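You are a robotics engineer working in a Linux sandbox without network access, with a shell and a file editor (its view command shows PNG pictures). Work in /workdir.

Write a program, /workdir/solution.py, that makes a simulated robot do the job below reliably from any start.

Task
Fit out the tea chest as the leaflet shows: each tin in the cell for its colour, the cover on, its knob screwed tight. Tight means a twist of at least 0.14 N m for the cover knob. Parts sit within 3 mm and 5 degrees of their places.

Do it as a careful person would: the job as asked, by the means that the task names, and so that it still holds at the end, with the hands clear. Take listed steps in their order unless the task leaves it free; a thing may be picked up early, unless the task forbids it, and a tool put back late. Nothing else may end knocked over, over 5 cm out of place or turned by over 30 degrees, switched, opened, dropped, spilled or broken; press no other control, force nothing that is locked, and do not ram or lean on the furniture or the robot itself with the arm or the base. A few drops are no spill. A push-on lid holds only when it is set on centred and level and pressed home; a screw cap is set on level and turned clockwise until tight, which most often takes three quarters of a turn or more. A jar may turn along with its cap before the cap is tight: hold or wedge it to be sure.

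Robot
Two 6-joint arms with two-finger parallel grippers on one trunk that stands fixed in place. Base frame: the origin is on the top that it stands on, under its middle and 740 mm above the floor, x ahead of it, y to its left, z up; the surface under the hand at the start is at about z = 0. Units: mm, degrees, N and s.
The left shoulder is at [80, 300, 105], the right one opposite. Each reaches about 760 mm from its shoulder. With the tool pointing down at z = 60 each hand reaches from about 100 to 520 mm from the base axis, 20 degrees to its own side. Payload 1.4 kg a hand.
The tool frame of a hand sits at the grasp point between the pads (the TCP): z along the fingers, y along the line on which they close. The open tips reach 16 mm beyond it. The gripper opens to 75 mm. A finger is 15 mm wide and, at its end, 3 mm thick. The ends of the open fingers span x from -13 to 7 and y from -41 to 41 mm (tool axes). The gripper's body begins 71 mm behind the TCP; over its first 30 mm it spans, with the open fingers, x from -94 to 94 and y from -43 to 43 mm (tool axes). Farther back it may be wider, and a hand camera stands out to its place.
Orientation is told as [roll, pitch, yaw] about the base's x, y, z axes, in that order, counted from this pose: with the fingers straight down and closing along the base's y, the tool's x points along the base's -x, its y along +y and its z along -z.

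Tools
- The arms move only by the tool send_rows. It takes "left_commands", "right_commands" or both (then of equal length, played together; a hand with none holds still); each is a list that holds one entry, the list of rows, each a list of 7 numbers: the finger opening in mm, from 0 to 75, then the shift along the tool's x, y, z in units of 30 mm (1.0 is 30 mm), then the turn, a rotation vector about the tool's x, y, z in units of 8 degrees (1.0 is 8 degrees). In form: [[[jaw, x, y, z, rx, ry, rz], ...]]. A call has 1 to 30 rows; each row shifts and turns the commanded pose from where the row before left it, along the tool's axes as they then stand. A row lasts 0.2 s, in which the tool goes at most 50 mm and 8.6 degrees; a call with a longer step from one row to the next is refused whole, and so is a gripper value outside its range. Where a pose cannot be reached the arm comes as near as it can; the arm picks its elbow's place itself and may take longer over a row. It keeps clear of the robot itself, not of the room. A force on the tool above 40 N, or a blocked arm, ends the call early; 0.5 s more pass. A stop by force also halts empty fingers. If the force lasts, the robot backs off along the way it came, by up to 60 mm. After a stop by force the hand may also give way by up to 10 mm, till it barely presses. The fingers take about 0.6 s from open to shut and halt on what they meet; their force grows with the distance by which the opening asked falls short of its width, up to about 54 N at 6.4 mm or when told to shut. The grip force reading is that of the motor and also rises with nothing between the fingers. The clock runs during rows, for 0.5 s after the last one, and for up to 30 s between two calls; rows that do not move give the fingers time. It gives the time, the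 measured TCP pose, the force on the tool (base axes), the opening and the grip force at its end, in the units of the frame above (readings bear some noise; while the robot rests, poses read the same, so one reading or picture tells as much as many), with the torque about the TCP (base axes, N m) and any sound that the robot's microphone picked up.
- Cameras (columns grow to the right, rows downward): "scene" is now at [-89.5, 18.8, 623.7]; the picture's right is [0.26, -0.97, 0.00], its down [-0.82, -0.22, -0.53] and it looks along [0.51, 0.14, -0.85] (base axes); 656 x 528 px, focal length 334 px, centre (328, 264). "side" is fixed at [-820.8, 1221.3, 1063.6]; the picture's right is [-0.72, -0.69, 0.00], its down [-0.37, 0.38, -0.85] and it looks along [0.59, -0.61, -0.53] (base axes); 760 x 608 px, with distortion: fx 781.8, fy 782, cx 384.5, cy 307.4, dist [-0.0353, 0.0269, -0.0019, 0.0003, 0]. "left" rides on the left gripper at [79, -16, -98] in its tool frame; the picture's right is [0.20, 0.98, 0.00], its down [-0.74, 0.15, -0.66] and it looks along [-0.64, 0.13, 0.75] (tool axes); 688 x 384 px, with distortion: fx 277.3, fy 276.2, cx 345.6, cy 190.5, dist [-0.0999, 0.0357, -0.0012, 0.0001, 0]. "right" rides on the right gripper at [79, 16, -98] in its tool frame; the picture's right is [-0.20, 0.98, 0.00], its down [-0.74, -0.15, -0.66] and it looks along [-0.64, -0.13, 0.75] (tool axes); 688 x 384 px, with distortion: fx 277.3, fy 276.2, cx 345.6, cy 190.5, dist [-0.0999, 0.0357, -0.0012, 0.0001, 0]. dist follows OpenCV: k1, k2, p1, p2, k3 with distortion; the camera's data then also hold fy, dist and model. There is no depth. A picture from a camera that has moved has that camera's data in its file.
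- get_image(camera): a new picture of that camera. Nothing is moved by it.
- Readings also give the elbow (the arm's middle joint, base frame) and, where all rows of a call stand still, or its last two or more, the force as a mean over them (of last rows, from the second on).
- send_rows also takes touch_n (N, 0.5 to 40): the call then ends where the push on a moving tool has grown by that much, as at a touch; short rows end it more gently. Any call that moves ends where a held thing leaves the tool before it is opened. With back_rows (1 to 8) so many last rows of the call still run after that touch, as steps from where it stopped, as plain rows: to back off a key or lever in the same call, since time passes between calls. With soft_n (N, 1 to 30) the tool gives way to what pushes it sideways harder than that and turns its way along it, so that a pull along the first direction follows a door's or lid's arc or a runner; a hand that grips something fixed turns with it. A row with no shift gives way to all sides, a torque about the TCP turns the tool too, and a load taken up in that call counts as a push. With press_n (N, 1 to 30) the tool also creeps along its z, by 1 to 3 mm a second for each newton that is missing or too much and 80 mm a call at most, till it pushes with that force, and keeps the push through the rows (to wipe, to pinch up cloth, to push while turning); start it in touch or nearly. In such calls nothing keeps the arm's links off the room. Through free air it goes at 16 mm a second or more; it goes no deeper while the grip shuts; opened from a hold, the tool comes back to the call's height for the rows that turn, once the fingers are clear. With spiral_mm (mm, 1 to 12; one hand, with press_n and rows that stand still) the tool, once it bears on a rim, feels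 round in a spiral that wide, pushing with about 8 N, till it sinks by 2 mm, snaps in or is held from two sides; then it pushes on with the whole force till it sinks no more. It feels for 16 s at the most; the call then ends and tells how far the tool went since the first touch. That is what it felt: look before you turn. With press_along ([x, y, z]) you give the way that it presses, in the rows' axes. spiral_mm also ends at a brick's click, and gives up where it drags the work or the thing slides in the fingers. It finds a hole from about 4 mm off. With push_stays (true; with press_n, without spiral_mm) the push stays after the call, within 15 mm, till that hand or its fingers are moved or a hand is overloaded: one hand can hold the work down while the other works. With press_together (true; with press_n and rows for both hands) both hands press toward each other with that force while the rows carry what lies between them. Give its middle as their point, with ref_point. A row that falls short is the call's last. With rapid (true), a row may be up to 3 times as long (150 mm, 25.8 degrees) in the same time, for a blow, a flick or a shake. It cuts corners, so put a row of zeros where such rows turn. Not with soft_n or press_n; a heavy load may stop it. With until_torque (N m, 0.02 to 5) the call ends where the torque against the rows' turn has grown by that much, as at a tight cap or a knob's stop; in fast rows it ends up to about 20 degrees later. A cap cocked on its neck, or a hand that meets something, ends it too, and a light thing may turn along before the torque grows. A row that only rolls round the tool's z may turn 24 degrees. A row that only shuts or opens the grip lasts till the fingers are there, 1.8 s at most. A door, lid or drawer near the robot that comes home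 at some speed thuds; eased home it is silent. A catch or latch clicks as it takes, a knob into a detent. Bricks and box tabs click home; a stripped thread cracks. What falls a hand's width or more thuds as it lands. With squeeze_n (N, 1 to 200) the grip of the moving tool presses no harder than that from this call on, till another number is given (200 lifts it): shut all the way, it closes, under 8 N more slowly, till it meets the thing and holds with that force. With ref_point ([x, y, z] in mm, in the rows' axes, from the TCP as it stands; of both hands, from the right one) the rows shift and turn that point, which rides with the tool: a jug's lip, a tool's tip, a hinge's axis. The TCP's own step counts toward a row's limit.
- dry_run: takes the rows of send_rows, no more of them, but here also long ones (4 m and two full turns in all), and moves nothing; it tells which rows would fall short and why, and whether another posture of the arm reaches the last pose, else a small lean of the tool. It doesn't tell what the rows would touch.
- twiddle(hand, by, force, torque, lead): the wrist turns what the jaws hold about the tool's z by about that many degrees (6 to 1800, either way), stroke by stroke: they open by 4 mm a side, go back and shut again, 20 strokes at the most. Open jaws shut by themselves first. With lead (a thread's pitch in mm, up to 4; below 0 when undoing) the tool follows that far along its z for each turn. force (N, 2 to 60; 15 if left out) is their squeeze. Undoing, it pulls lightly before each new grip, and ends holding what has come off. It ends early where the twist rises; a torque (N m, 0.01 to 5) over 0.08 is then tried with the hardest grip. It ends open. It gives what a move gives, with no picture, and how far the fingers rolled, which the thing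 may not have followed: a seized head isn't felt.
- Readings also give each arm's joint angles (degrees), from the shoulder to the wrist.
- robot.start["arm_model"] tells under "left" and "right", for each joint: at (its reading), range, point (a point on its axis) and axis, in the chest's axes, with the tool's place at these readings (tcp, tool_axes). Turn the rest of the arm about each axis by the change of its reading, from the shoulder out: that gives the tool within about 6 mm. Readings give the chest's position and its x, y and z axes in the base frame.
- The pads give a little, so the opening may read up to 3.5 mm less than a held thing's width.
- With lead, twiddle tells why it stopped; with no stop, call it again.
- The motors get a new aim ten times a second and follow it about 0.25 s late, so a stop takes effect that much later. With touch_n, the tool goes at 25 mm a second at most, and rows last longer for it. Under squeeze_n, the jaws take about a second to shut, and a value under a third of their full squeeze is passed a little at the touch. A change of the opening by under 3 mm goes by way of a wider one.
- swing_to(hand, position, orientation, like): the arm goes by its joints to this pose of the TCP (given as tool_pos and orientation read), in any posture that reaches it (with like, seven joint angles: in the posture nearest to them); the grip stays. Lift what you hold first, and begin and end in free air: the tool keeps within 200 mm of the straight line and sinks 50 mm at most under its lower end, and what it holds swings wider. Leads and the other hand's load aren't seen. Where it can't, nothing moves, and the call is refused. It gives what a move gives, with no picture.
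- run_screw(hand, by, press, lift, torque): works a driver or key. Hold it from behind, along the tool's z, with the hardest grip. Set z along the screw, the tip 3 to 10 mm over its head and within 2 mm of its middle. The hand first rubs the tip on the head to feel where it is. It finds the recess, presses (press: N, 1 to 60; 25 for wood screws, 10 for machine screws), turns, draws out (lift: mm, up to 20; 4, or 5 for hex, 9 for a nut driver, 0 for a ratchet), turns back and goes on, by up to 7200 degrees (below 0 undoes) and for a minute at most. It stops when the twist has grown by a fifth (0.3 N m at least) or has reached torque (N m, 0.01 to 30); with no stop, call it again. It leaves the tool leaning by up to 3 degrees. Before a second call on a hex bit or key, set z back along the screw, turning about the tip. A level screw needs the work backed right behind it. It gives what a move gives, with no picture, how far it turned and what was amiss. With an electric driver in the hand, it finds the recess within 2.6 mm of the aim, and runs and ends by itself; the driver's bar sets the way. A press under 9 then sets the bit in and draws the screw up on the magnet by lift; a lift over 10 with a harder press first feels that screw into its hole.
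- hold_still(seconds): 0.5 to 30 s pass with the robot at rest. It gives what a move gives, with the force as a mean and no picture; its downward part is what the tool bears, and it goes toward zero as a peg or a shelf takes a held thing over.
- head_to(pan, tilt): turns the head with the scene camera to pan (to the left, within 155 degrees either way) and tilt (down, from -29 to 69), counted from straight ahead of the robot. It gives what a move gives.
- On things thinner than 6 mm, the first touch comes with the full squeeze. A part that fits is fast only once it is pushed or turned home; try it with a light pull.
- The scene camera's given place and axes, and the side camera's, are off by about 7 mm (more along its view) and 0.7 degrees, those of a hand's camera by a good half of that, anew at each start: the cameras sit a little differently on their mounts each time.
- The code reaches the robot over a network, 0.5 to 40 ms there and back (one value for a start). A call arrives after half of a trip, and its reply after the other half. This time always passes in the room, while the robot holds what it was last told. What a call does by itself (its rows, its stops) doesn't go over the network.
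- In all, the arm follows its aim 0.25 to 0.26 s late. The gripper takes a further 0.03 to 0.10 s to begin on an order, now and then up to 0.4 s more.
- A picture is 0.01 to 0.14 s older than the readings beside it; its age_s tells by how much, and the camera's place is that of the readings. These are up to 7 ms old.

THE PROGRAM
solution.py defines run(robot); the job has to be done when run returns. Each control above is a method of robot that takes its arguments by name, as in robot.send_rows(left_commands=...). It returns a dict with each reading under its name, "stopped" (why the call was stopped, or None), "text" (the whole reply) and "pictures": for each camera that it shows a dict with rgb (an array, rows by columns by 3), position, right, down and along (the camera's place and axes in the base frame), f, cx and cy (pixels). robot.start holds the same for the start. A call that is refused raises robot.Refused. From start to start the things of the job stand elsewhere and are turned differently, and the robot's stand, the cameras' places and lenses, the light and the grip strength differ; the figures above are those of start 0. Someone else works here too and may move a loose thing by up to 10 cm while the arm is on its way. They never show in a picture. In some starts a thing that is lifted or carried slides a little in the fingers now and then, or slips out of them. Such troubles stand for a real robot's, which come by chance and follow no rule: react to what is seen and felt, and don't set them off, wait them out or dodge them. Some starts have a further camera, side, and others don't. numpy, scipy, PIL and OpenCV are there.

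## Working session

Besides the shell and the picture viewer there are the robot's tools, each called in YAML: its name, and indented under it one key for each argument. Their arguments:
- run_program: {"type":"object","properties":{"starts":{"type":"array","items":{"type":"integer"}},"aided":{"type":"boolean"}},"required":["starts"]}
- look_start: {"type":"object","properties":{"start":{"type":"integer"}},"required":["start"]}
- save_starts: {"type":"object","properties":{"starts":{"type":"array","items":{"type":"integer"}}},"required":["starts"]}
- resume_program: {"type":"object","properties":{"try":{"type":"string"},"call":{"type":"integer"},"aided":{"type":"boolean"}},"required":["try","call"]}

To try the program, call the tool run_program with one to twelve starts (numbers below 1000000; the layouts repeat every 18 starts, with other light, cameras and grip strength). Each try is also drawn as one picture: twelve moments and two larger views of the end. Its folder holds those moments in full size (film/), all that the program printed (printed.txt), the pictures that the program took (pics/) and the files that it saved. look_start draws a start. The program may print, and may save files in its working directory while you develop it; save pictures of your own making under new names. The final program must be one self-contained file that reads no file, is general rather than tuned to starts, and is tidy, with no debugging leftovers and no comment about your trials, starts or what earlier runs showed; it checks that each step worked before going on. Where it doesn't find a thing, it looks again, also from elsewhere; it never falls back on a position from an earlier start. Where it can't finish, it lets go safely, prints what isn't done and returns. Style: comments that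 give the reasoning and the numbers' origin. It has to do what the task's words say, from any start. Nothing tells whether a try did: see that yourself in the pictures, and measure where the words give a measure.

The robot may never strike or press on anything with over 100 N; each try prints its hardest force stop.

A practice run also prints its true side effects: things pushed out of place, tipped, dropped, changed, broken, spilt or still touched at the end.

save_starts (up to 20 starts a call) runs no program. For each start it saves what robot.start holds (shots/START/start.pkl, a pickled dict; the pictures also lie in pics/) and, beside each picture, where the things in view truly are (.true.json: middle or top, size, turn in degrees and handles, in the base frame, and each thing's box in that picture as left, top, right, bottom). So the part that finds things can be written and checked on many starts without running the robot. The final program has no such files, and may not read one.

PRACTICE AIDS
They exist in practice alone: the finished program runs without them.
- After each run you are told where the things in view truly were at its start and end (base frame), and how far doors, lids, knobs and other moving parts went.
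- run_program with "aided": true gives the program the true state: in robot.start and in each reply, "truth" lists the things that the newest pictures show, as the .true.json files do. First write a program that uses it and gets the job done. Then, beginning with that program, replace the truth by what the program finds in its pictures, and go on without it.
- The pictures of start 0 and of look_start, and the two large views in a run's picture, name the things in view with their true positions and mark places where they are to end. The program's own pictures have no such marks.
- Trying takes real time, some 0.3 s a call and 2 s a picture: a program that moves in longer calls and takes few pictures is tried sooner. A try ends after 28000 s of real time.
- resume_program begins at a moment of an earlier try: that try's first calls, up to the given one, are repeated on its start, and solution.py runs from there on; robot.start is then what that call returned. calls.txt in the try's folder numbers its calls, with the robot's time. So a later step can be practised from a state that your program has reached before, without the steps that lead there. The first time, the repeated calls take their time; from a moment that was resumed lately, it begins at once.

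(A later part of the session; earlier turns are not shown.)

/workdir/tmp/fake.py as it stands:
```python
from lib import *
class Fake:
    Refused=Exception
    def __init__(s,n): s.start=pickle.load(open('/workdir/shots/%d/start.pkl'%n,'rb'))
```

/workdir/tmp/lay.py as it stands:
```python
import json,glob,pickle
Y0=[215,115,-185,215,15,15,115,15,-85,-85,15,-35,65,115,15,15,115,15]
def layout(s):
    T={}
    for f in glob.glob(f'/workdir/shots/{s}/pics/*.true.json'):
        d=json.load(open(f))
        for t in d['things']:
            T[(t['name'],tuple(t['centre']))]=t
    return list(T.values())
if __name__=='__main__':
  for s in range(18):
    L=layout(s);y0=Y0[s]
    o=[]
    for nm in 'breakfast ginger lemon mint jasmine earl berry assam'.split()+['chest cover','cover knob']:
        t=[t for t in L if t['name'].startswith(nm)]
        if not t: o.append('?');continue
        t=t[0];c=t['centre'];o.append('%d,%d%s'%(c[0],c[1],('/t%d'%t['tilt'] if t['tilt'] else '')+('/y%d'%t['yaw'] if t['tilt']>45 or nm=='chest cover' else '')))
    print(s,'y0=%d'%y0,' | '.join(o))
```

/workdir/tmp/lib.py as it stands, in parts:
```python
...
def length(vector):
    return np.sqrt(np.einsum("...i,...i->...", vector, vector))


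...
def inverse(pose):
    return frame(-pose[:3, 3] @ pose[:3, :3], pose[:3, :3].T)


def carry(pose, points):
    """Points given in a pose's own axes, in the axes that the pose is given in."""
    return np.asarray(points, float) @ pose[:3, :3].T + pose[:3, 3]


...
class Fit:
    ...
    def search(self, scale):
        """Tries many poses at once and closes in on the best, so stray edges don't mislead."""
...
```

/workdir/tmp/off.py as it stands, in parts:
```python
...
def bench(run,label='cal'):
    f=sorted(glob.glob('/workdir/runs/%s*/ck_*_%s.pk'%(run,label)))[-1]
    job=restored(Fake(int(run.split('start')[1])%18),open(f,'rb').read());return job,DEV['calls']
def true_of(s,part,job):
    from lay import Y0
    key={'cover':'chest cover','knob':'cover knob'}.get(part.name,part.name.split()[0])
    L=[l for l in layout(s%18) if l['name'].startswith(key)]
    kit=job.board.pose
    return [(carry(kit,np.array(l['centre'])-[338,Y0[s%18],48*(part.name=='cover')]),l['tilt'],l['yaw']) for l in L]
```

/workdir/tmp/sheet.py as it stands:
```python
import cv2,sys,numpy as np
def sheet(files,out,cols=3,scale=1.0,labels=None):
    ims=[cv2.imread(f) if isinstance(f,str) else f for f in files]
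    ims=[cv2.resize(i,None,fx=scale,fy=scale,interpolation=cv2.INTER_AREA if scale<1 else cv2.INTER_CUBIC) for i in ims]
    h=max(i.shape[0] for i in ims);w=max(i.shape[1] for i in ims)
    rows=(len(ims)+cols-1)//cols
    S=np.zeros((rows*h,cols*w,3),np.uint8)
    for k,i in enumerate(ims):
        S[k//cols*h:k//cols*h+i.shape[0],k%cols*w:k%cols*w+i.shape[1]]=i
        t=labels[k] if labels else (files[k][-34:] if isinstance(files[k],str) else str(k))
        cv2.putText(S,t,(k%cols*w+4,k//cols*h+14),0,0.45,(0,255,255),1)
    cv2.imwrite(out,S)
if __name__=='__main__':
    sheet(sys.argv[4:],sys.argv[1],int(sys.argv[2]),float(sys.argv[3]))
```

```bash
cd /workdir && cat src/00_head.py src/10_geometry.py src/20_kinematics.py src/45_dev.py tmp/off.py
```

```text
"""Fit out the tea chest in the leaflet's order: dividers, tins, cover, knob.

Units are mm, degrees, N and s. A pose is a 4 x 4 matrix in the base frame.
"""
import collections
import contextlib
import copy
import functools
import itertools
import math

import cv2
import numpy as np
from scipy.ndimage import gaussian_filter1d, maximum_filter1d
from scipy.optimize import least_squares
from scipy.sparse.csgraph import dijkstra
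from scipy.spatial import ConvexHull, KDTree
# ---------------------------------------------------------------- geometry

X, Y, Z = np.eye(3)


def spin(vector):
    """The rotation matrix of a rotation vector given in degrees."""
    return cv2.Rodrigues(np.radians(np.asarray(vector, float)))[0]


def spin_of(matrix):
    """The rotation vector of a matrix, in degrees."""
    sine = np.array([matrix[2, 1] - matrix[1, 2], matrix[0, 2] - matrix[2, 0],
                     matrix[1, 0] - matrix[0, 1]]) / 2
    if length(sine) < 1e-3 and np.trace(matrix) > 0:  # OpenCV rounds tiny turns to zero
        return np.degrees(sine)
    return np.degrees(cv2.Rodrigues(np.ascontiguousarray(matrix))[0].ravel())


def length(vector):
    return np.sqrt(np.einsum("...i,...i->...", vector, vector))


def unit(vector):
    vector = np.asarray(vector, float)
    return vector / (length(vector)[..., None] + 1e-12)


def heading(vector):
    return math.degrees(math.atan2(vector[1], vector[0]))


def angle_between(a, b):
    return math.degrees(math.acos(np.clip(unit(a) @ unit(b), -1, 1)))


def frame(position=(0, 0, 0), axes=None):
    pose = np.eye(4)
    pose[:3, 3] = position
    if axes is not None:
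        pose[:3, :3] = axes
    return pose


def inverse(pose):
    return frame(-pose[:3, 3] @ pose[:3, :3], pose[:3, :3].T)


def carry(pose, points):
    """Points given in a pose's own axes, in the axes that the pose is given in."""
    return np.asarray(points, float) @ pose[:3, :3].T + pose[:3, 3]


def nudged(pose, change):
    """A pose after a shift and a turn (six numbers), both in its own axes."""
    return pose @ frame(change[:3], spin(change[3:6]))


def change_between(a, b):
    """The change that nudges pose a into pose b."""
    step = inverse(a) @ b
    return np.r_[step[:3, 3], spin_of(step[:3, :3])]


def raised(pose, height):
    return frame(height * Z) @ pose


def drawn_off(tool, distance):
    """A tool's pose moved upward in the plane of its pads, the way that it leaves a hold."""
    return frame(distance * unit(Z - tool[2, 1] * tool[:3, 1])) @ tool


def circle(count, first=0.0, last=360.0):
    """Unit vectors in the x-y plane, spread evenly over an arc."""
    angles = np.radians(first + (last - first) * (np.arange(count) + 0.5) / count)
    return np.c_[np.cos(angles), np.sin(angles), np.zeros(count)]


class Solid:
    """A box, or a cylinder along z, given by its middle and its half sizes."""

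    def __init__(self, middle, half, is_round=False):
        self.middle = np.array(middle, float)
        self.half = np.array(half, float)
        self.is_round = is_round

    def distance(self, points):
        """How far points are from the surface; negative inside."""
        local = np.abs(points - self.middle)
        if self.is_round:
            over = np.stack([np.hypot(local[..., 0], local[..., 1]) - self.half[0],
                             local[..., 2] - self.half[2]], -1)
        else:
            over = local - self.half
        return length(np.maximum(over, 0)) + np.minimum(over.max(-1), 0)

    def hides(self, eye, points, grow):
        """Whether the solid, grown on all sides, cuts the lines from an eye to points."""
        start, way, half = eye - self.middle, points - eye + 1e-9, self.half + grow
        ends = np.array([(-half - start) / way, (half - start) / way])
        enter, leave = ends.min(0).max(-1), ends.max(0).min(-1)
        if self.is_round:
            square = (way[..., :2] ** 2).sum(-1)
            nearest = -(way[..., :2] @ start[:2]) / square
            spread = nearest ** 2 - (start[:2] @ start[:2] - half[0] ** 2) / square
            spread = np.sqrt(np.maximum(spread, 0))
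            enter, leave = np.maximum(enter, nearest - spread), np.minimum(leave, nearest + spread)
        return np.maximum(enter, 0) < np.minimum(leave, 1)

    def skin(self, gap=20.0):
        """Points on the surface, at most about a gap apart."""
        steps = [np.linspace(-1, 1, int(2 * half / gap) + 2) for half in self.half]
        if self.is_round:
            points = np.vstack([circle(12) + z * Z for z in steps[2]] + [Z, -Z])
        else:
            points = np.array(list(itertools.product(*steps)))
            points = points[np.abs(points).max(1) == 1]
        return self.middle + points * self.half


class Hull:
    """The convex solid around some corners."""

    def __init__(self, corners):
        self.corners = np.array(corners, float)
        self.faces = ConvexHull(self.corners).equations

    def distance(self, points):
        return (points @ self.faces[:, :3].T + self.faces[:, 3]).max(-1)

    def hides(self, eye, points, grow):
        rate = (points - eye) @ self.faces[:, :3].T + 1e-9
        crossing = (grow - self.faces[:, :3] @ eye - self.faces[:, 3]) / rate
        return (np.where(rate < 0, crossing, 0).max(-1, initial=0)
                < np.where(rate > 0, crossing, 1).min(-1, initial=1))
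# ---------------------------------------------------------------- the arm's build
# Link lengths and joint ranges are those of robot.start["arm_model"]. The right arm and
# hand mirror the left ones; side is 1 for left and -1 for right.

LOWEST = np.array([-148.0, -88, 2, -88, 2, -118])
HIGHEST = np.array([173.0, 118, 175, 88, 178, 118])
UPPER_ARM, FOREARM, WRIST = 264.0, np.array([245.0, 0, 60]), 74.0
WRIST_TO_TCP = np.array([44.0, 0, 166.3])  # in the tool's axes
TOOL_AHEAD = np.array([[0, 0, 1.0], [0, 1, 0], [-1, 0, 0]])
TOOL_DOWN = np.diag([-1.0, 1, -1])
REST = np.array([0.0, -40, 105, 75, 90, 0])  # the hand high and drawn in
SWEEP = np.array([7, 7, 6, 4, 3, 2.0])  # about how many mm the hand goes for a degree of each joint
STIFFNESS = np.radians([80, 80, 80, 10, 10, 10])  # of the joints, N m a degree, from force and lag
ROW_UNITS = np.array([30.0, 30, 30, 8, 8, 8])  # the mm and degrees that a 1 in a row stands for
OPEN, TIP = 75.0, 16.0  # the full opening; how far the tips reach beyond the TCP


def shoulder(side):
    return np.array([60.0, 300.0 * side, 105.0])


def links(side, joints):
    """A point on each joint's axis, these axes, and the tool's pose."""
    hinges = (-side * Z, Y, Y, Y, side * Z, -side * X)
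    reaches = (20 * X, UPPER_ARM * Z, FOREARM, WRIST * X, 0 * X, 0 * X)
    point, axes, points, directions = shoulder(side), np.eye(3), [], []
    for hinge, reach, angle in zip(hinges, reaches, joints - np.array([0, 0, 90, 0, 90, 0])):
        points.append(point)
        directions.append(axes @ hinge)
        axes = axes @ spin(hinge * angle)
        point = point + axes @ reach
    axes = axes @ TOOL_AHEAD
    return np.array(points), np.array(directions), frame(point + axes @ WRIST_TO_TCP, axes)


def tool_pose(side, joints):
    return links(side, joints)[2]


def levers(side, joints, point=None):
    """How far a point on the tool (the TCP if none) goes for one degree of each joint."""
    points, axes, tool = links(side, joints)
    return np.radians(np.cross(axes, (tool[:3, 3] if point is None else point) - points)).T


def joints_for(side, pose):
    """The elbow-up joint angles for a pose, whatever their ranges; None beyond reach."""
    wrist = carry(pose, -WRIST_TO_TCP) - shoulder(side)
    swing = heading(wrist)
    rest = spin(-swing * Z) @ pose[:3, :3] @ TOOL_AHEAD.T  # pitch, then yaw, then roll
    pitch = (math.atan2(-rest[2, 0], rest[0, 0]) + math.pi / 2) % math.tau - math.pi / 2
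    yaw = math.degrees(math.asin(np.clip(rest[1, 0], -1, 1)))
    roll = math.degrees(math.atan2(-rest[1, 2], rest[1, 1]))
    out = math.hypot(*wrist[:2]) - 20 - WRIST * math.cos(pitch)
    up = wrist[2] + WRIST * math.sin(pitch)
    fore = math.hypot(*FOREARM)
    cosine = (out ** 2 + up ** 2 - UPPER_ARM ** 2 - fore ** 2) / (2 * UPPER_ARM * fore)
    if abs(cosine) > 1:
        return None
    bend = math.acos(cosine)
    lift = math.degrees(math.atan2(out, up)
                        - math.atan2(fore * math.sin(bend), UPPER_ARM + fore * cosine))
    elbow = math.degrees(bend + math.atan2(FOREARM[2], FOREARM[0]))
    return np.array([-side * swing, lift, elbow, math.degrees(pitch) - lift - elbow + 90,
                     90 + side * yaw, -side * roll])


def leeway(joints):
    """How many degrees are left to the nearest end of a joint's range."""
    if joints is None:
        return -99.0
    # The elbow is straight at 14 degrees; near that, the arm can't follow a line.
    return min((joints - LOWEST).min(), (HIGHEST - joints).min(), joints[2] - 25)


def load_torques(points, axes, tool, load):
    """The N m on each joint of a load, given as its middle in the tool's axes and its weight."""
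    arms = carry(tool, load[:3]) - points
    return 1e-3 * load[3] * (arms[:, 0] * axes[:, 1] - arms[:, 1] * axes[:, 0])


def weight_torques(points, axes, tool):
    """The N m that the links' weight puts on each joint. The masses are rough guesses for
    an arm of this size: they only shape the sag, whose size is fitted."""
    middles = np.array([points[1], points[1:3].mean(0), points[2:4].mean(0), points[4],
                        points[4] + 20 * tool[:3, 2], points[4] + tool[:3, :3] @ [15, 0, 70]])
    masses = np.triu(np.tile([0.1, 1.4, 1.0, 0.45, 0.35, 0.7], (6, 1)))
    moments = masses @ middles - masses.sum(1)[:, None] * points
    return 9.81e-3 * (moments[:, 0] * axes[:, 1] - moments[:, 1] * axes[:, 0])


def camera_mount(side):
    """The hand camera's stated pose in the tool's axes."""
    axes = np.array([[0.2027 * side, 0.9792, 0], [-0.7387, 0.153 * side, -0.6564],
                     [-0.6428, 0.1329 * side, 0.7544]]).T
    return frame([78.6, -16.3 * side, -98.0], spin(spin_of(axes)))
import pickle, time, os, resource
cv2.setNumThreads(1)
np.set_printoptions(precision=2, suppress=True, linewidth=200)
DEV = dict(n=0, sketch=False, dir='.', clock=0, calls=0)


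def watchdog(seconds):
    import threading, _thread
    for wait, act in ((seconds, _thread.interrupt_main), (seconds + 60, lambda: os._exit(1))):
        timer = threading.Timer(wait, act)
        timer.daemon = True
        timer.start()


def note(*a):
    with open(DEV['dir'] + '/log.txt', 'a') as f:
        print('[%d %.0f]' % (DEV['calls'], DEV['clock']), *a, file=f)


def drawn(fit, view, s=2):
    im = cv2.resize((np.clip(view.rgb[..., ::-1] * 1.2, 0, 1) ** .8 * 255).astype(np.uint8), None, fx=s, fy=s, interpolation=cv2.INTER_CUBIC)
    t = Trace(view, fit.thing, fit.pose, fit.others, 4)
    if len(t.kinds):
        o, sc, _ = t.peaks(1.2)
        for p, a, b in zip(t.pixels, o, sc):
            cv2.circle(im, tuple(int(v) for v in ((p + .5) * s - .5) * 16), 16, (0, 255, 0) if abs(a) < 1.2 and b > .4 else (0, 0, 255), -1, cv2.LINE_AA, 4)
    cv2.putText(im, '%s n%d %.2f' % (fit.thing.name, fit.count, fit.share), (5, im.shape[0] - 8), 0, .8, (0, 255, 255), 2)
    return im


def sketch(fit):
    if DEV['sketch']:
        DEV['n'] += 1
        cv2.imwrite('%s/f%03d_%03d_%s.jpg' % (DEV['dir'], DEV['calls'], DEV['n'], fit.thing.name.replace(' ', '')), drawn(fit, fit.views[-1]), [cv2.IMWRITE_JPEG_QUALITY, 85])


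PLAIN = ('stopped', 'text', 'clock', 'truth', 'pictures', 'chest position', 'chest axes', 'head pan, tilt', 'taken')


class Watched:
    def __init__(self, robot):
        self.robot, self.start, self.Refused = robot, robot.start, robot.Refused
        DEV['truth'] = robot.start.get('truth')
        DEV['t0'] = time.time()

    def __getattr__(self, name):
        def call(**kw):
            DEV['calls'] += 1
            reply = getattr(self.robot, name)(**kw)
            DEV['truth'] = reply.get('truth') or DEV['truth']
            watch_truth(reply)
            DEV['clock'] = reply.get('clock', DEV['clock'])
            odd = {k: v for k, v in reply.items() if k not in PLAIN and not k.startswith(('left_', 'right_')) and 'allow a turn' not in k}
            if odd or reply['stopped']:
                note('REPLY', name, reply['stopped'], odd)
            return reply
        return call


def heard(arm):
    with open('moves.txt', 'a') as f:
        print(DEV['calls'], arm.name[0], 'at', arm.tool[:3, 3].round(1), 'q', arm.joints.round(0), 'lag', arm.aim - arm.joints, 'F', arm.force.round(1), 'M', arm.moment, 'w', arm.opening, file=f)


def keep(arm, view, picture):
    pickle.dump(dict(picture={k: v for k, v in picture.items() if k != 'rgb'}, pose=view.pose, truth=DEV['truth'], arms=[(a.side, a.joints, a.opening, a.calibration.values) for a in DEV['job'].arms], **(dict(tool=arm.tool, side=arm.side, opening=arm.opening, joints=arm.joints, lean=arm.lean, values=arm.calibration.values) if arm else {})), open('v%03d.pkl' % DEV['calls'], 'wb'))


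def truth(name):
    name = {'cover': 'chest cover', 'tea chest': 'tea chest'}.get(name, name.split()[0])
    return [(t['centre'], t['yaw'], t['tilt']) for t in DEV['truth'] or [] if name in t['name']]


def watch_truth(reply):
    for t in reply.get('truth') or []:
        if 'short' not in t['name']:
            last = DEV.setdefault('last', {}).get(t['name'])
            DEV['last'][t['name']] = t['centre']
            job = DEV.get('job')
            handled = [p.name.split()[0] for p in getattr(job, 'handled', []) + [a.load for a in getattr(job, 'arms', []) if a.load]]
            if last is not None and length(np.subtract(last, t['centre'])) > 5 and {'chest cover': 'cover', 'cover knob': 'knob'}.get(t['name'], t['name'].split()[0]) not in handled:
                note('TRUTH moved', t['name'], last, t['centre'], t['yaw'], t['tilt'])
    for arm in getattr(DEV.get('job'), 'arms', []):
        if arm.load:
            DEV['job'].handled = [arm.load]


class Saver(pickle.Pickler):
    def persistent_id(self, obj):
        if isinstance(obj, Watched):
            return ('robot',)
        if isinstance(obj, View):
            return ('view',)
        if isinstance(obj, type) and globals().get(obj.__name__) is obj:
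            return ('class', obj.__name__)


def checkpoint(job, label):
    with open('ck_%d_%s.pk' % (DEV['calls'], label.replace(' ', '')), 'wb') as f:
        Saver(f).dump((job, DEV['calls']))
    note('CHECKPOINT', label, 'real %.0f cpu %.0f mem %.0f' % (time.time() - DEV['t0'], time.process_time(), resource.getrusage(0).ru_maxrss / 1024))


def restored(robot, data):
    import io, base64, zlib

    class Loader(pickle.Unpickler):
        def persistent_load(self, key):
            return robot if key[0] == 'robot' else None if key[0] == 'view' else globals()[key[1]]
    job, DEV['calls'] = Loader(io.BytesIO(zlib.decompress(base64.b64decode(data)) if isinstance(data, str) else data)).load()
    robot.start.setdefault('pictures', {}).setdefault('scene', dict(position=[-90, 0, 620]))
    fresh = globals().get('Job', Bench)(robot)
    job.__class__ = fresh.__class__
    for a, b in zip(*[[j, *j.arms, *j.parts, *[a.calibration for a in j.arms]] for j in (job, fresh)]):
        for k, v in b.__dict__.items():
            if k not in a.__dict__ or k in ('home', 'colour', 'solids'):
                a.__dict__[k] = v
    job.views = []
    for a in job.arms:
        if length(change_between(a.commanded, tool_pose(a.side, a.aim))) > 0.1:
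            a.commanded = tool_pose(a.side, a.aim)
    DEV['job'] = job
    return job


SAVED = None


def drive(robot, steps):
    import traceback
    robot = Watched(robot)
    watchdog(3000)
    try:
        if SAVED:
            job = restored(robot, SAVED)
        else:
            job = DEV['job'] = Job(robot)
            job.survey()
            checkpoint(job, 'cal')
        steps(job)
    except (Exception, KeyboardInterrupt):
        note(traceback.format_exc()[-900:])
    note('END real %.0f cpu %.0f' % (time.time() - DEV['t0'], time.process_time()))
from lib import *
import glob
from sheet import sheet
from lay import layout
from fake import Fake
class A(Arm):
    def __init__(s,side,joints,opening,values):
        s.side,s.joints,s.opening,s.lean=side,joints,opening,np.zeros(6);s.calibration=Calibration(side);s.calibration.values=values
def load(run,n,values=None):
    run=glob.glob('/workdir/runs/%s*'%run)[0]
    d=pickle.load(open('%s/v%03d.pkl'%(run,n),'rb'));N=sorted(int(f.split('/v')[-1][:-4]) for f in glob.glob(run+'/v*.pkl'));f=sorted(glob.glob(run+'/pics/*.png'),key=lambda f:int(f.split('/')[-1].split('_')[0]))[N.index(n)-len(N)]
    d['picture']['rgb']=cv2.imread(f)[...,::-1].copy()
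    arms=[A(*a) for a in d['arms']]
    if values and 'side' in d:
        c=Calibration(d['side']);c.values=values[d['side']];d['tool']=c.tool(d['joints'],d['lean']);d['pose']=d['tool']@c.mount()
    v=View(d['picture'],d['pose']);v.d=d;v.arms=arms;v.n=n
    v.screens=[Hand(d['side'],d['opening'],d['tool'])]+arms[d['side']>0].body() if 'side' in d else arms[0].body()+arms[1].body()
    return v
def numbers(run): return sorted(int(f.split('/v')[-1][:-4]) for f in glob.glob('/workdir/runs/%s*/v*.pkl'%run))
def img(v,s=2,g=.6): return cv2.resize((np.clip(v.rgb[...,::-1]*1.2,0,1)**g*255).astype(np.uint8),None,fx=s,fy=s,interpolation=cv2.INTER_CUBIC)
def dots(im,v,P,s=2,c=(0,255,0),r=1):
    for p in v.project(P): cv2.circle(im,tuple(int(x) for x in np.clip(((p+.5)*s-.5)*16,-1e6,1e6)),int(16*r),c,-1,cv2.LINE_AA,4)
def rect(v,o,a,b,ra,rb,s=4,grid=10,g=.5):
    A_,B_=np.meshgrid(np.arange(ra[0],ra[1],1/s),np.arange(rb[0],rb[1],1/s))
    im=sample(img(v,4,g),(v.project(o+A_[...,None]*a+B_[...,None]*b)+.5)*4-.5).copy()
    for x in range(-200,200,grid):
        for y in range(-200,200,grid):
            cv2.circle(im,(int((x-ra[0])*s),int((y-rb[0])*s)),2 if x==0 or y==0 else 1,(0,0,255) if x%(5*grid)==0 or y%(5*grid)==0 else (0,200,0),-1)
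    return im
def bench(run,label='cal'):
    f=sorted(glob.glob('/workdir/runs/%s*/ck_*_%s.pk'%(run,label)))[-1]
    job=restored(Fake(int(run.split('start')[1])%18),open(f,'rb').read());return job,DEV['calls']
def true_of(s,part,job):
    from lay import Y0
    key={'cover':'chest cover','knob':'cover knob'}.get(part.name,part.name.split()[0])
    L=[l for l in layout(s%18) if l['name'].startswith(key)]
    kit=job.board.pose
    return [(carry(kit,np.array(l['centre'])-[338,Y0[s%18],48*(part.name=='cover')]),l['tilt'],l['yaw']) for l in L]
```

```bash
cd /workdir && C=2 ./pv 029_start22 118 121 130 133 && ls runs/029_start22 | head -30
```

```text
calls.txt
ck_114_cal.pk
ck_126_heldlongdivider.pk
ck_131_recover.pk
ck_133_recover.pk
ck_135_recover.pk
ck_277_recover.pk
ck_416_recover.pk
ck_555_recover.pk
ck_696_recover.pk
ck_828_recover.pk
ck_957_recover.pk
film
film.png
log.txt
moves.txt
pics
printed.txt
solution.py
v005.pkl
v008.pkl
v011.pkl
v014.pkl
v018.pkl
v021.pkl
v024.pkl
v028.pkl
v031.pkl
v034.pkl
v037.pkl
```

View /workdir/tmp/a.png

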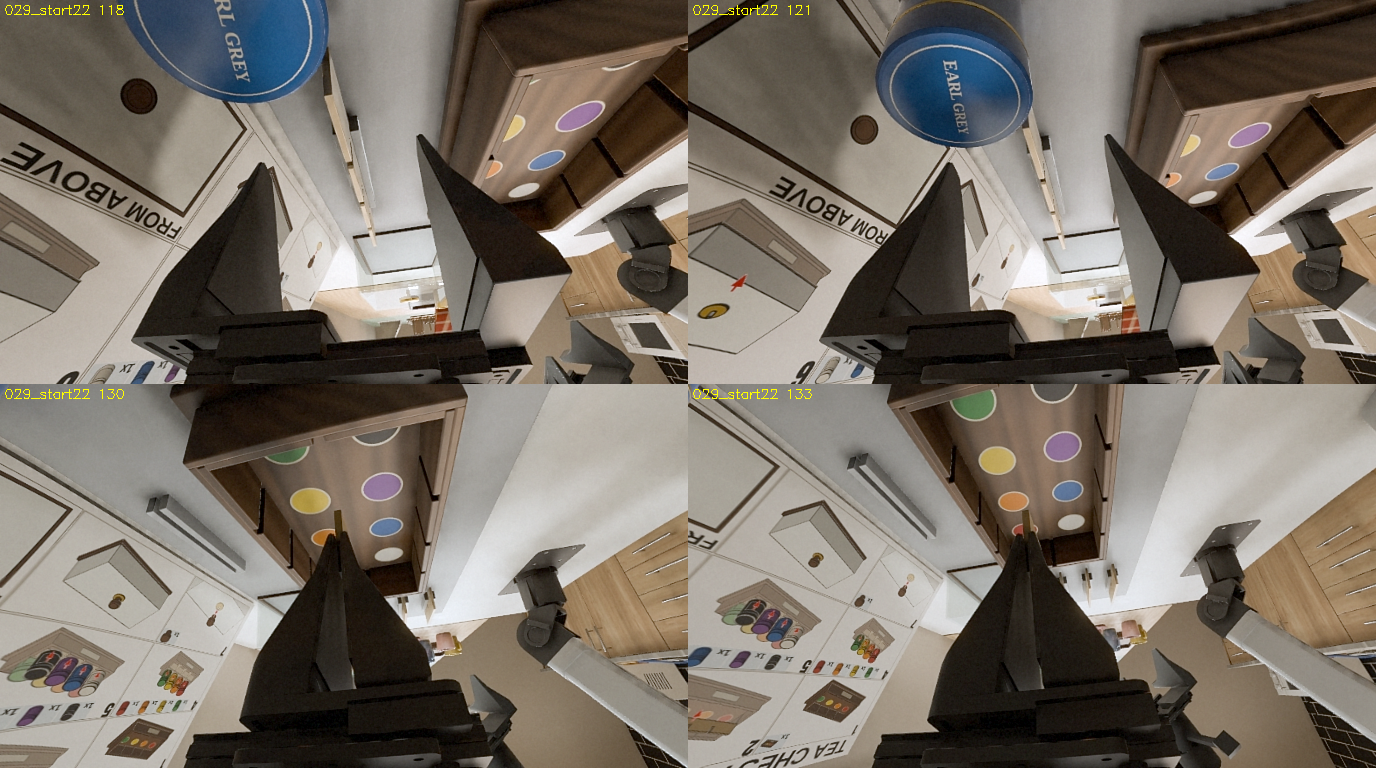

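```bash
cd /workdir && cat tmp/s1.py; ls runs | tail -40; nproc; grep -h "refit.*divider" runs/029*/log.txt runs/026*/log.txt | awk '{print}' | cut -c1-170 | grep -v "\[ *-\?[0-3]\.[0-9]* " | head -40
```

```text
from off import *
import sys,re
watchdog(570)
for run in sys.argv[1:]:
    job,_=bench(run);s=int(run.split('start')[1]);t0=time.time()
    first=int(re.search(r'\[(\d+) \d+\] +borne',open('/workdir/runs/%s/log.txt'%run).read())[1])
    vals={a.side:a.calibration.values for a in job.arms}
    N=[n for n in numbers(run) if n<=first]
    V=[load(run,n,vals) for n in N]
    job.views=[v for v in V[:-3] if 'side' in v.d]+V[-3:]
    for v in job.views:
        v.screens+=(v.arms[v.d['side']<0].body()[:3]+job.mast+[job.leaflet]) if 'side' in v.d else job.mast[:2]
    for p in job.parts: p.pose=None
    out=[];note('RUN',run)
    for p in sorted(job.parts,key=lambda one:(one is job.knob,one.colour[0] is None)):
        m,p.pose=(job.spot(p,0*Z,np.inf)+[(0,None)])[0]
        if p.pose is None: out.append(p.name[:3]+' NONE');continue
        e,t=min((length(c-p.place),t) for c,t,y in true_of(s,p,job));a=abs(angle_between(p.pose[:3,2],Z)-t)
        out.append('%s%d'%(p.name[:3],100*m)+('(%.0fmm %.0f)'%(e,a) if e>5 or a>20 else ''))
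    print(run[-2:],' '.join(out),'%.0fs'%(time.time()-t0),flush=True)
010_start8
011_start4
012_start4
013_start4
014_start4
015_start4
016_start4
017_start4
018_start4
019_start4
020_start25
021_start7
022_start7
023_start18
023_start20
023_start21
023_start23
023_start24
023_start26
024_start0
025_start18
025_start21
026_start19
026_start23
026_start24
026_start26
026_start29
026_start33
027_start0
028_start19
029_start22
029_start27
029_start28
029_start30
029_start31
029_start32
029_start34
029_start35
029_start38
029_start43
2
```

```bash
cd /workdir && cat > tmp/d1.py <<'E'
from off import *
import sys,re
for run in sorted(glob.glob('/workdir/runs/02[569]_*')):
    run=run.split('/')[-1]
    job,_=bench(run);s=int(run.split('start')[1])
    out=[]
    for p in job.dividers:
        c=min((c for c,t,y in true_of(s,p,job)),key=lambda c:length(c-p.place))
        out.append(carry(inverse(p.pose),c)[:2].round(1))
    R=[l for l in open('/workdir/runs/%s/log.txt'%run) if 'refit' in l and 'divider' in l]
    print(run,*out,[float(re.search(r'\[ *(-?[\d.]+)',l.split('divider')[1])[1]) for l in R])
E
cd tmp && OMP_NUM_THREADS=1 python3 d1.py
```

```text
025_start18 [0.  0.1] [ 1.5 -0.1] [-0.6  1.8] [-1.3  2.3] [1.1, 0.0, -3.9, -0.3, -0.0, -1.8, -0.0, -0.4, 0.0]
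025_start21 [ 0.3 -0.4] [ 2.  -0.5] [1.5 0.1] [-0.6  2.4] [2.7, -0.0, -4.0, -0.3, 0.0, -2.5, -0.0, -1.7, 0.0]
026_start19 [ 0.2 -0.1] [0.5 3.2] [0.1 2.9] [-1.  4.] [-0.6, 0.0, -1.9, -0.0, -2.1, -0.0, 0.4, -0.0]
026_start23 [-0.   0.4] [2.3 0.1] [ 4.1 -0.3] [ 6.2 -1.4] [-0.9, -0.0, -2.8, 0.0, -4.5, 0.2, -0.0, -6.6, -0.0, 0.0]
026_start24 [-0.2  0.3] [ 0.7 -0.5] [-0.8  1.8] [-0.8  1.4] [0.2, 0.0, -3.2, -0.0, -1.1, 0.0, -1.0, 0.0]
026_start26 [-0.3 -0.5] [ 1.8 -0.3] [ 2.8 -0.2] [ 0.9 -0.6] [-0.1, 0.0, 0.2, -0.0, 1.0, -0.0, -0.1, 0.0]
026_start29 [0.2 0.1] [2.7 0.3] [ 0.9 -1.7] [ 1.5 -2.2] [-1.8, 0.0, 1.2, -0.0, -0.2, -0.0, -2.4, -0.0]
026_start33 [0.  0.1] [ 5.7 -1.8] [ 4.7 -0.7] [ 0.7 -1.1] [-1.5, -0.0, -6.1, 0.2, 0.0, -4.9, -0.2, -0.0, -0.9, 0.0]
029_start22 [-0.2  0.2] [ 1.1 -0.8] [ 4.1 -1.1] [ 1.7 -0.6] [24.0, 0.6]
029_start27 [-0.2 -0.1] [ 2.2 -0.2] [0.4 0.4] [ 3.  -0.9] [0.5, -0.0, 1.2, -0.0, -1.5, 0.0, -3.5, 0.0]
029_start28 [0.2 0.1] [ 3.3 -0.6] [ 0.5 -0.5] [ 2.6 -0.3] [-0.3, -0.0, -3.5, 0.0, -1.1, -0.0, -2.7, 0.0]
029_start30 [ 0.3 -0.2] [ 6.9 -1.2] [2.4 1.1] [ 8.1 -1.7] [-1.1, -0.0, -7.9, -0.6, 0.0, -3.3, 0.0, -7.6, -1.3, 0.0]
029_start31 [ 0.3 -0.7] [ 2.3 -1.3] [1.9 0.7] [-1.4  2.2] [1.3, 0.0, -2.6, -1.6, 0.0, -3.8, -0.0, -0.9, -0.0]
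029_start32 [ 0.1 -0.9] [ 2.5 -0.4] [1.6 0.2] [-1.4  0.5] [-0.7, -0.0, -3.1, -0.0, -2.3, -0.0, -2.0, 0.0]
029_start34 [-0.1  0.7] [0.6 1.6] [1.8 2. ] [3.6 1.4] [-1.1, 0.0, -1.9, 0.0, -3.7, -0.0, -5.4, 0.1, -2.0, 0.0]
029_start35 [-0.1 -0.5] [ 5.5 -1.4] [ 2.3 -2.1] [ 0.2 -1.6] [-2.9, -0.0, -5.5, -0.1, -0.0, -2.4, -0.0, -0.2, 0.0]
029_start38 [ 0.6 -0.6] [ 0.7 -0.8] [ 1.2 -0.4] [ 1.6 -0.8] [2.6, 0.0, -1.2, -0.0, -1.4, -0.0, -2.4, -0.0]
029_start43 [ 0.4 -1.1] [0.8 0.4] [ 4.2 -0.8] [0.4 0.5] [-0.7, -0.0, -1.3, -0.0, -4.7, -0.3, 0.0, -1.6, -0.0]
```

```bash
cd /workdir && ./lg 029_start34 "^.21[0-9] " 200 | head -24; grep -E "^(22[0-9]) " runs/029_start34/moves.txt | cut -c1-200; echo; grep -n -B8 -A6 "confirm berry" runs/029_start31/log.txt | grep -v borne | cut -c1-200; echo; grep -n -B4 -A10 "SETBACK" runs/029_start32/log.txt | grep -v borne | cut -c1-200
```

```text
[210 356] state [0.1 0.9 -0.9 1.3 -1.] F [-0.9 0 10.]
[210 356] state [0.1 0.9 -0.9 1.3 -1.] F [-0.9 0 10.]
[210 356] state [0.1 0.9 -0.9 1.3 -1.] F [-0.9 0 10.]
[215 361] chest [-0.78 -0.96 -0.88 0 -0.16 -0.29] 269 0.91 [0.06 0.05 0.06 0.05 0.07 0.04]
[215 361] refit short divider 2 [-0 0.2 -0 -0 0 0.2] 19 merit 0.46 share 1.00 exposed 0.18 lines 0 [1.]
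[215 361] CHECKPOINT short divider 2 real 813 cpu 135 mem 377
[215 361] plan short divider 3 11 4.4 left home tilt 5 [35 0 20.] [-21 5 117 54 97 69.] [43 18 97 57 94 43.]
[219 366] refit short divider 3 [-5.4 -0.1 0.2 -1.1 0.3 0.4] 95 merit 0.91 share 0.91 exposed 1.00 lines 0 [0.69 0.77 0.87 0.91 0.91 0.73 0.65 0.63 0.59]
[222 369] refit short divider 3 [0.1 0.1 0 0 0.3 -0.1] 89 merit 0.86 share 0.86 exposed 1.00 lines 0 [0.65 0.74 0.77 0.86 0.86 0.86 0.66 0.67 0.57]
[223 372] settled 0 [0.32 0.38 0.48] [0.03 -0.12 -0.11]
[224 373] at hold [0.8 0.2 -8.4 -0 0.3 0.] 25.0
[225 375] CHECKPOINT recover real 832 cpu 138 mem 377
[225 375] plan short divider 3 11 11.4 left home tilt 5 [35 0 20.] [-23 8 113 59 88 -113.] [43 18 97 57 94 43.]
[229 383] refit short divider 3 [-2 -0.4 -0 -0.7 0 -0.1] 48 merit 0.87 share 0.87 exposed 0.53 lines 0 [0.65 0.71 0.87 0.91 0.87 0.87 0.54 0.47 0.48]
[230 385] settled 0 [0.72 -0.55 1.85] [-0.05 -0.09 0.14]
[231 387] at hold [0.2 -0.5 0.5 0 0 0.2] 16.0
[232 388] gripped 3.1 [-0.2 0.9 0.6 -0.1 -0.1 0.1]
[233 389] CHECKPOINT held short divider 3 real 847 cpu 140 mem 377
[237 397] load short divider 3 [0.33 0.06 1 0.28 0.13 -0.07] 24 0.86 [0.84 0.26 1.68 0.22 1.16 0.18] w 3.1
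[237 397] chest [0.33 1.04 -0.77 0.1 -0.25 0.34] 265 0.92 [0.07 0.05 0.06 0.05 0.08 0.04]
[238 398] settled 0 [0.1 0.82 0.26] [0.14 0.04 -0.02]
[238 398] state [-11.9 0.8 43.7 0.7 65.7] F [1.8 -1.9 0.2]
[240 400] settled 1 [0.54 -0.24 -0.14] [-0.16 -0.29 0.03]
[240 400] state [-9.5 -0.2 31.1 -0.1 53.4] F [-1.7 1 0.5]
220 l at [344.5 387.7  84. ] q [-21.   5. 108.  64.  97.  69.] lag [-0.23  0.64 -1.01  0.28  0.45 -0.21] F [-1.1 -1.3 -0.7] M [ 0.   -0.03  0.02] w 75.0
221 l at [344.5 387.9  84.1] q [-21.   5. 108.  64.  97.  69.] lag [-0.17  0.65 -1.    0.29  0.48 -0.22] F [-1.8 -0.9 -1.1] M [-0.01 -0.04 -0.01] w 75.0
223 l at [344.7 388.1  76.2] q [-21.   5. 110.  62.  98.  69.] lag [-0.07  0.59  0.35 -0.43  0.19 -0.05] F [0.2 0.5 0.7] M [-0.04 -0.01 -0.01] w 24.9
224 l at [344.5 386.9  55. ] q [-21.   6. 114.  57.  97.  69.] lag [-0.37  1.13  1.75 -2.4   0.42 -0.31] F [-0.6 -2.   9. ] M [ 0.41 -0.24  0.03] w 24.9
225 l at [345.4 387.6  99.1] q [-21.   4. 105.  67.  97.  69.] lag [-0.08 -0.74 -0.94  0.58  0.14 -0.03] F [ 0.7 -0.8 -1.6] M [-0.01 -0.07  0.  ] w 24.9
226 l at [346.  458.3 104. ] q [ -23.    7.  102.   72.   88. -113.] lag [-0.5   0.28 -0.62  0.33 -0.37 -0.72] F [-2.5 -1.2 -1.2] M [ 0.   -0.05  0.  ] w 16.0
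227 l at [344.4 458.7  83. ] q [ -23.    6.  107.   67.   88. -114.] lag [-0.37 -0.52  0.18 -0.26 -0.05 -0.1 ] F [1.  0.2 0.1] M [-0.05  0.03  0.02] w 16.0
228 l at [344.3 458.8  83. ] q [ -23.    6.  107.   67.   88. -114.] lag [-0.3  -0.52  0.18 -0.26  0.06 -0.1 ] F [1.4 0.5 0.8] M [-0.03  0.01  0.  ] w 16.0

344-[436 726] CHECKPOINT held berry tin real 1333 cpu 220 mem 378
345-[441 738] load berry tin [-0.56  0.19  0.47  0.26  0.26  0.  ] 73 0.95 [0.21 0.07 0.09 0.14 0.13 0.2 ] w 46.8
346-[441 738] chest [ 0.29 -0.67 -0.43  0.2  -0.14 -0.22] 113 0.76 [0.1  0.06 0.08 0.05 0.1  0.04]
347-[445 741] settled 3 [0.04 0.33 1.37] [-0.2   0.15  0.08]
348-[446 743]    tin [-0.61 -1.39 24.38]
349-[447 744]    tin [1.88 2.66 0.66]
350-[452 749] chest [ 0.27  0.24 -0.37  0.16  0.02 -0.04] 121 0.67 [0.11 0.06 0.07 0.04 0.1  0.04]
351-[452 749] refit berry tin [-2.9 -1.1  0.4  0.4  0.5 -0. ] 73 merit 0.00 share 0.74 exposed 0.74 lines 3 [0.74]
352:[452 749] confirm berry tin False [0. 0. 0. 0. 0. 0.]
353-[456 756] chest [ 0.02 -0.14 -0.83 -0.01  0.2  -0.04] 197 0.87 [0.13 0.07 0.14 0.07 0.1  0.05]
354-[456 756] refit berry tin [-2.7 -1.1  0.3  0.1  0.2 -0. ] 82 merit 0.85 share 0.85 exposed 0.71 lines 17 [0.85]
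355-[456 756] CHECKPOINT berry tin real 1373 cpu 224 mem 378
356-[456 756] plan assam tin 44 9.3 right home tilt 20 [ 2.  0. 29.] [23. 19. 93. 46. 87. -5.] [ 50.  31.  74.  72.  68. -81.]
357-[460 765] refit assam tin [-0.1  0.5 -0.2  0.3 -0.2  0. ] 105 merit 0.81 share 0.81 exposed 1.00 lines 17 [0.81 0.81 0.71 0.71]
358-[461 767] settled 0 [ 0.1   0.87 -0.77] [ 0.07 -0.06  0.16]

237-[272 423] refit ginger tin [ 1.  -2.5  1.5  5.1  3.3 -0.1] 86 merit 0.67 share 0.67 exposed 1.00 lines 5 [0.67 0.46 0.77 0.52]
238-[275 426] refit ginger tin [ 2.8 -2.3  2.3 -5.3 -3.7 -0.2] 104 merit 0.79 share 0.79 exposed 1.00 lines 14 [0.79 0.46 0.62 0.38]
239-[278 428] refit ginger tin [-0.1 -0.6 -0.3  0.  -0.2 -0. ] 107 merit 0.83 share 0.83 exposed 1.00 lines 12 [0.83 0.47 0.78 0.35]
240-[278 428]    neighbour mint tin 0.73 0.00
241:[278 428] SETBACK the mint tin isn't where it was expected [([182.0, -285.0, 39.0], -167.0, 13)]
242-[279 430] CHECKPOINT recover real 864 cpu 136 mem 377
244-[288 440] spot mint tin ('0.74', array([ 274., -366.,   43.]), array([-0., -0.,  1.]))
245-[288 440] plan ginger tin 13 8.0 right home tilt 15 [ 2.  0. 31.] [ -8. -21. 136.  70.  83.  18.] [ 38.  34.  73.  69.  76. 113.]
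246-[292 449] refit ginger tin [-0.1  0.1  0.5 -0.1  0.2  0. ] 107 merit 0.83 share 0.83 exposed 1.00 lines 10 [0.83 0.54 0.78 0.35]
247-[293 451] settled 0 [ 0.1  -0.57 -0.27] [-0.29 -0.12  0.11]
248-[294 453] at hold [ 0.4  0.2  0.1 -0.2  0.2 -0.2] 70.0
249-[295 454] gripped 46.5 [ 0.5 -0.2  1.   0.2  0.   0.1]
250-[296 456] CHECKPOINT held ginger tin real 894 cpu 144 mem 377
251-[300 464] load ginger tin [-0.64 -0.11  1.69 -0.12  0.15 -0.  ] 92 0.93 [0.09 0.06 0.17 0.1  0.11 0.2 ] w 46.5
```

```bash
cd /workdir && grep -h "TRUTH" runs/029_start34/log.txt | head; grep "cover" runs/029_start34/log.txt | grep -v borne | cut -c1-220 | head -20; C=2 ./pv 029_start34 219 222 229 237; for r in runs/02[3569]*; do echo $r $(grep -h "TRUTH" $r/log.txt | cut -c1-110 | head -3); done
```

```text
[260 422] TRUTH moved breakfast tea tin [243.0, -367.0, 35.0] [195.0, -353.0, 35.0] -16.0 0
[261 432] TRUTH moved breakfast tea tin [195.0, -353.0, 35.0] [190.0, -351.0, 35.0] -16.0 0
[114 202] spot cover ('0.80', array([508., 451.,   9.]), array([-0.01, -0.  ,  1.  ]))
[225 375] CHECKPOINT recover real 832 cpu 138 mem 377
[265 437] CHECKPOINT recover real 922 cpu 147 mem 377
[524 893] plan cover 78 3.9 left home tilt 20 [ -2.   1. 100.] [-17.  32.  67.  58.  96.  12.] [ 35.   3. 103.  52.  89.  -4.]
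[528 900] refit cover [ 1.2 -1.   1.6 -0.1  0.1 -0.1] 136 merit 0.88 share 0.88 exposed 0.68 lines 0 [0.88]
[532 906] CHECKPOINT held cover real 1634 cpu 321 mem 377
[535 913] load cover [-0.04  0.25 -1.16  0.2   0.07  0.3 ] 131 0.83 [0.09 0.06 0.08 0.03 0.05 0.05] w 4.8
[539 916] load cover [-1.69  0.4   0.65 -0.01  0.64 -1.01] 66 0.73 [0.13 0.08 0.12 0.06 0.11 0.08] w 4.8
[549 925]    cover [ 5.66 -3.15 40.81 -1.18 -2.05 -0.55] [ 0.8 -0.5  1.9]
[552 927] load cover [-2.26  1.61 -0.69  1.4   2.01  1.25] 67 0.74 [0.13 0.07 0.11 0.06 0.08 0.07] w 4.8
[562 936]    cover [-1.65  0.48 30.77 -0.15 -0.33 -0.11] [ 1.8 -1.  -0.9]
[563 938]    cover [ 0.77 -0.96 -0.32 -0.53 -0.88  0.  ] [-0.9  1.1  8.9]
[568 942] refit cover [ 0.1 -0.3  0.4 -0.1 -0.1  0. ] 41 merit 0.45 share 0.76 exposed 0.24 lines 0 [0.76]
[568 942] CHECKPOINT cover real 1671 cpu 323 mem 377
[579 960] refit cover [ 0.2  0.7  0.1  0.2  0.2 -1.4] 56 merit 0.61 share 0.77 exposed 0.32 lines 0 [0.77]
runs/023_start18
runs/023_start20
runs/023_start21
runs/023_start23
runs/023_start24
runs/023_start26
runs/025_start18
runs/025_start21
runs/026_start19
runs/026_start23 [263 386] TRUTH moved breakfast tea tin [372.0, -159.0, 43.0] [319.0, -195.0, 44.0] -125.0 1 [264 389] TRUTH moved breakfast tea tin [319.0, -195.0, 44.0] [289.0, -213.0, 43.0] -124.0 0
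runs/026_start24
runs/026_start26 [275 420] TRUTH moved breakfast tea tin [156.0, -296.0, 35.0] [160.0, -377.0, 35.0] 166.0 0
runs/026_start29 [472 727] TRUTH moved berry tea tin [340.0, -402.0, 43.0] [398.0, -407.0, 43.0] 144.0 0
runs/026_start33
runs/029_start22
runs/029_start27
runs/029_start28
runs/029_start30 [468 777] TRUTH moved chest cover [443.0, 357.0, 56.0] [459.0, 383.0, 56.0] -90.0 0
runs/029_start31
runs/029_start32 [269 413] TRUTH moved mint tea tin [270.0, -303.0, 43.0] [270.0, -365.0, 43.0] 120.0 0
runs/029_start34 [260 422] TRUTH moved breakfast tea tin [243.0, -367.0, 35.0] [195.0, -353.0, 35.0] -16.0 0 [261 432] TRUTH moved breakfast tea tin [195.0, -353.0, 35.0] [190.0, -351.0, 35.0] -16.0 0
runs/029_start35
runs/029_start38
runs/029_start43 [323 549] TRUTH moved lemon tea tin [299.0, -180.0, 43.0] [278.0, -256.0, 43.0] 171.0 0
```

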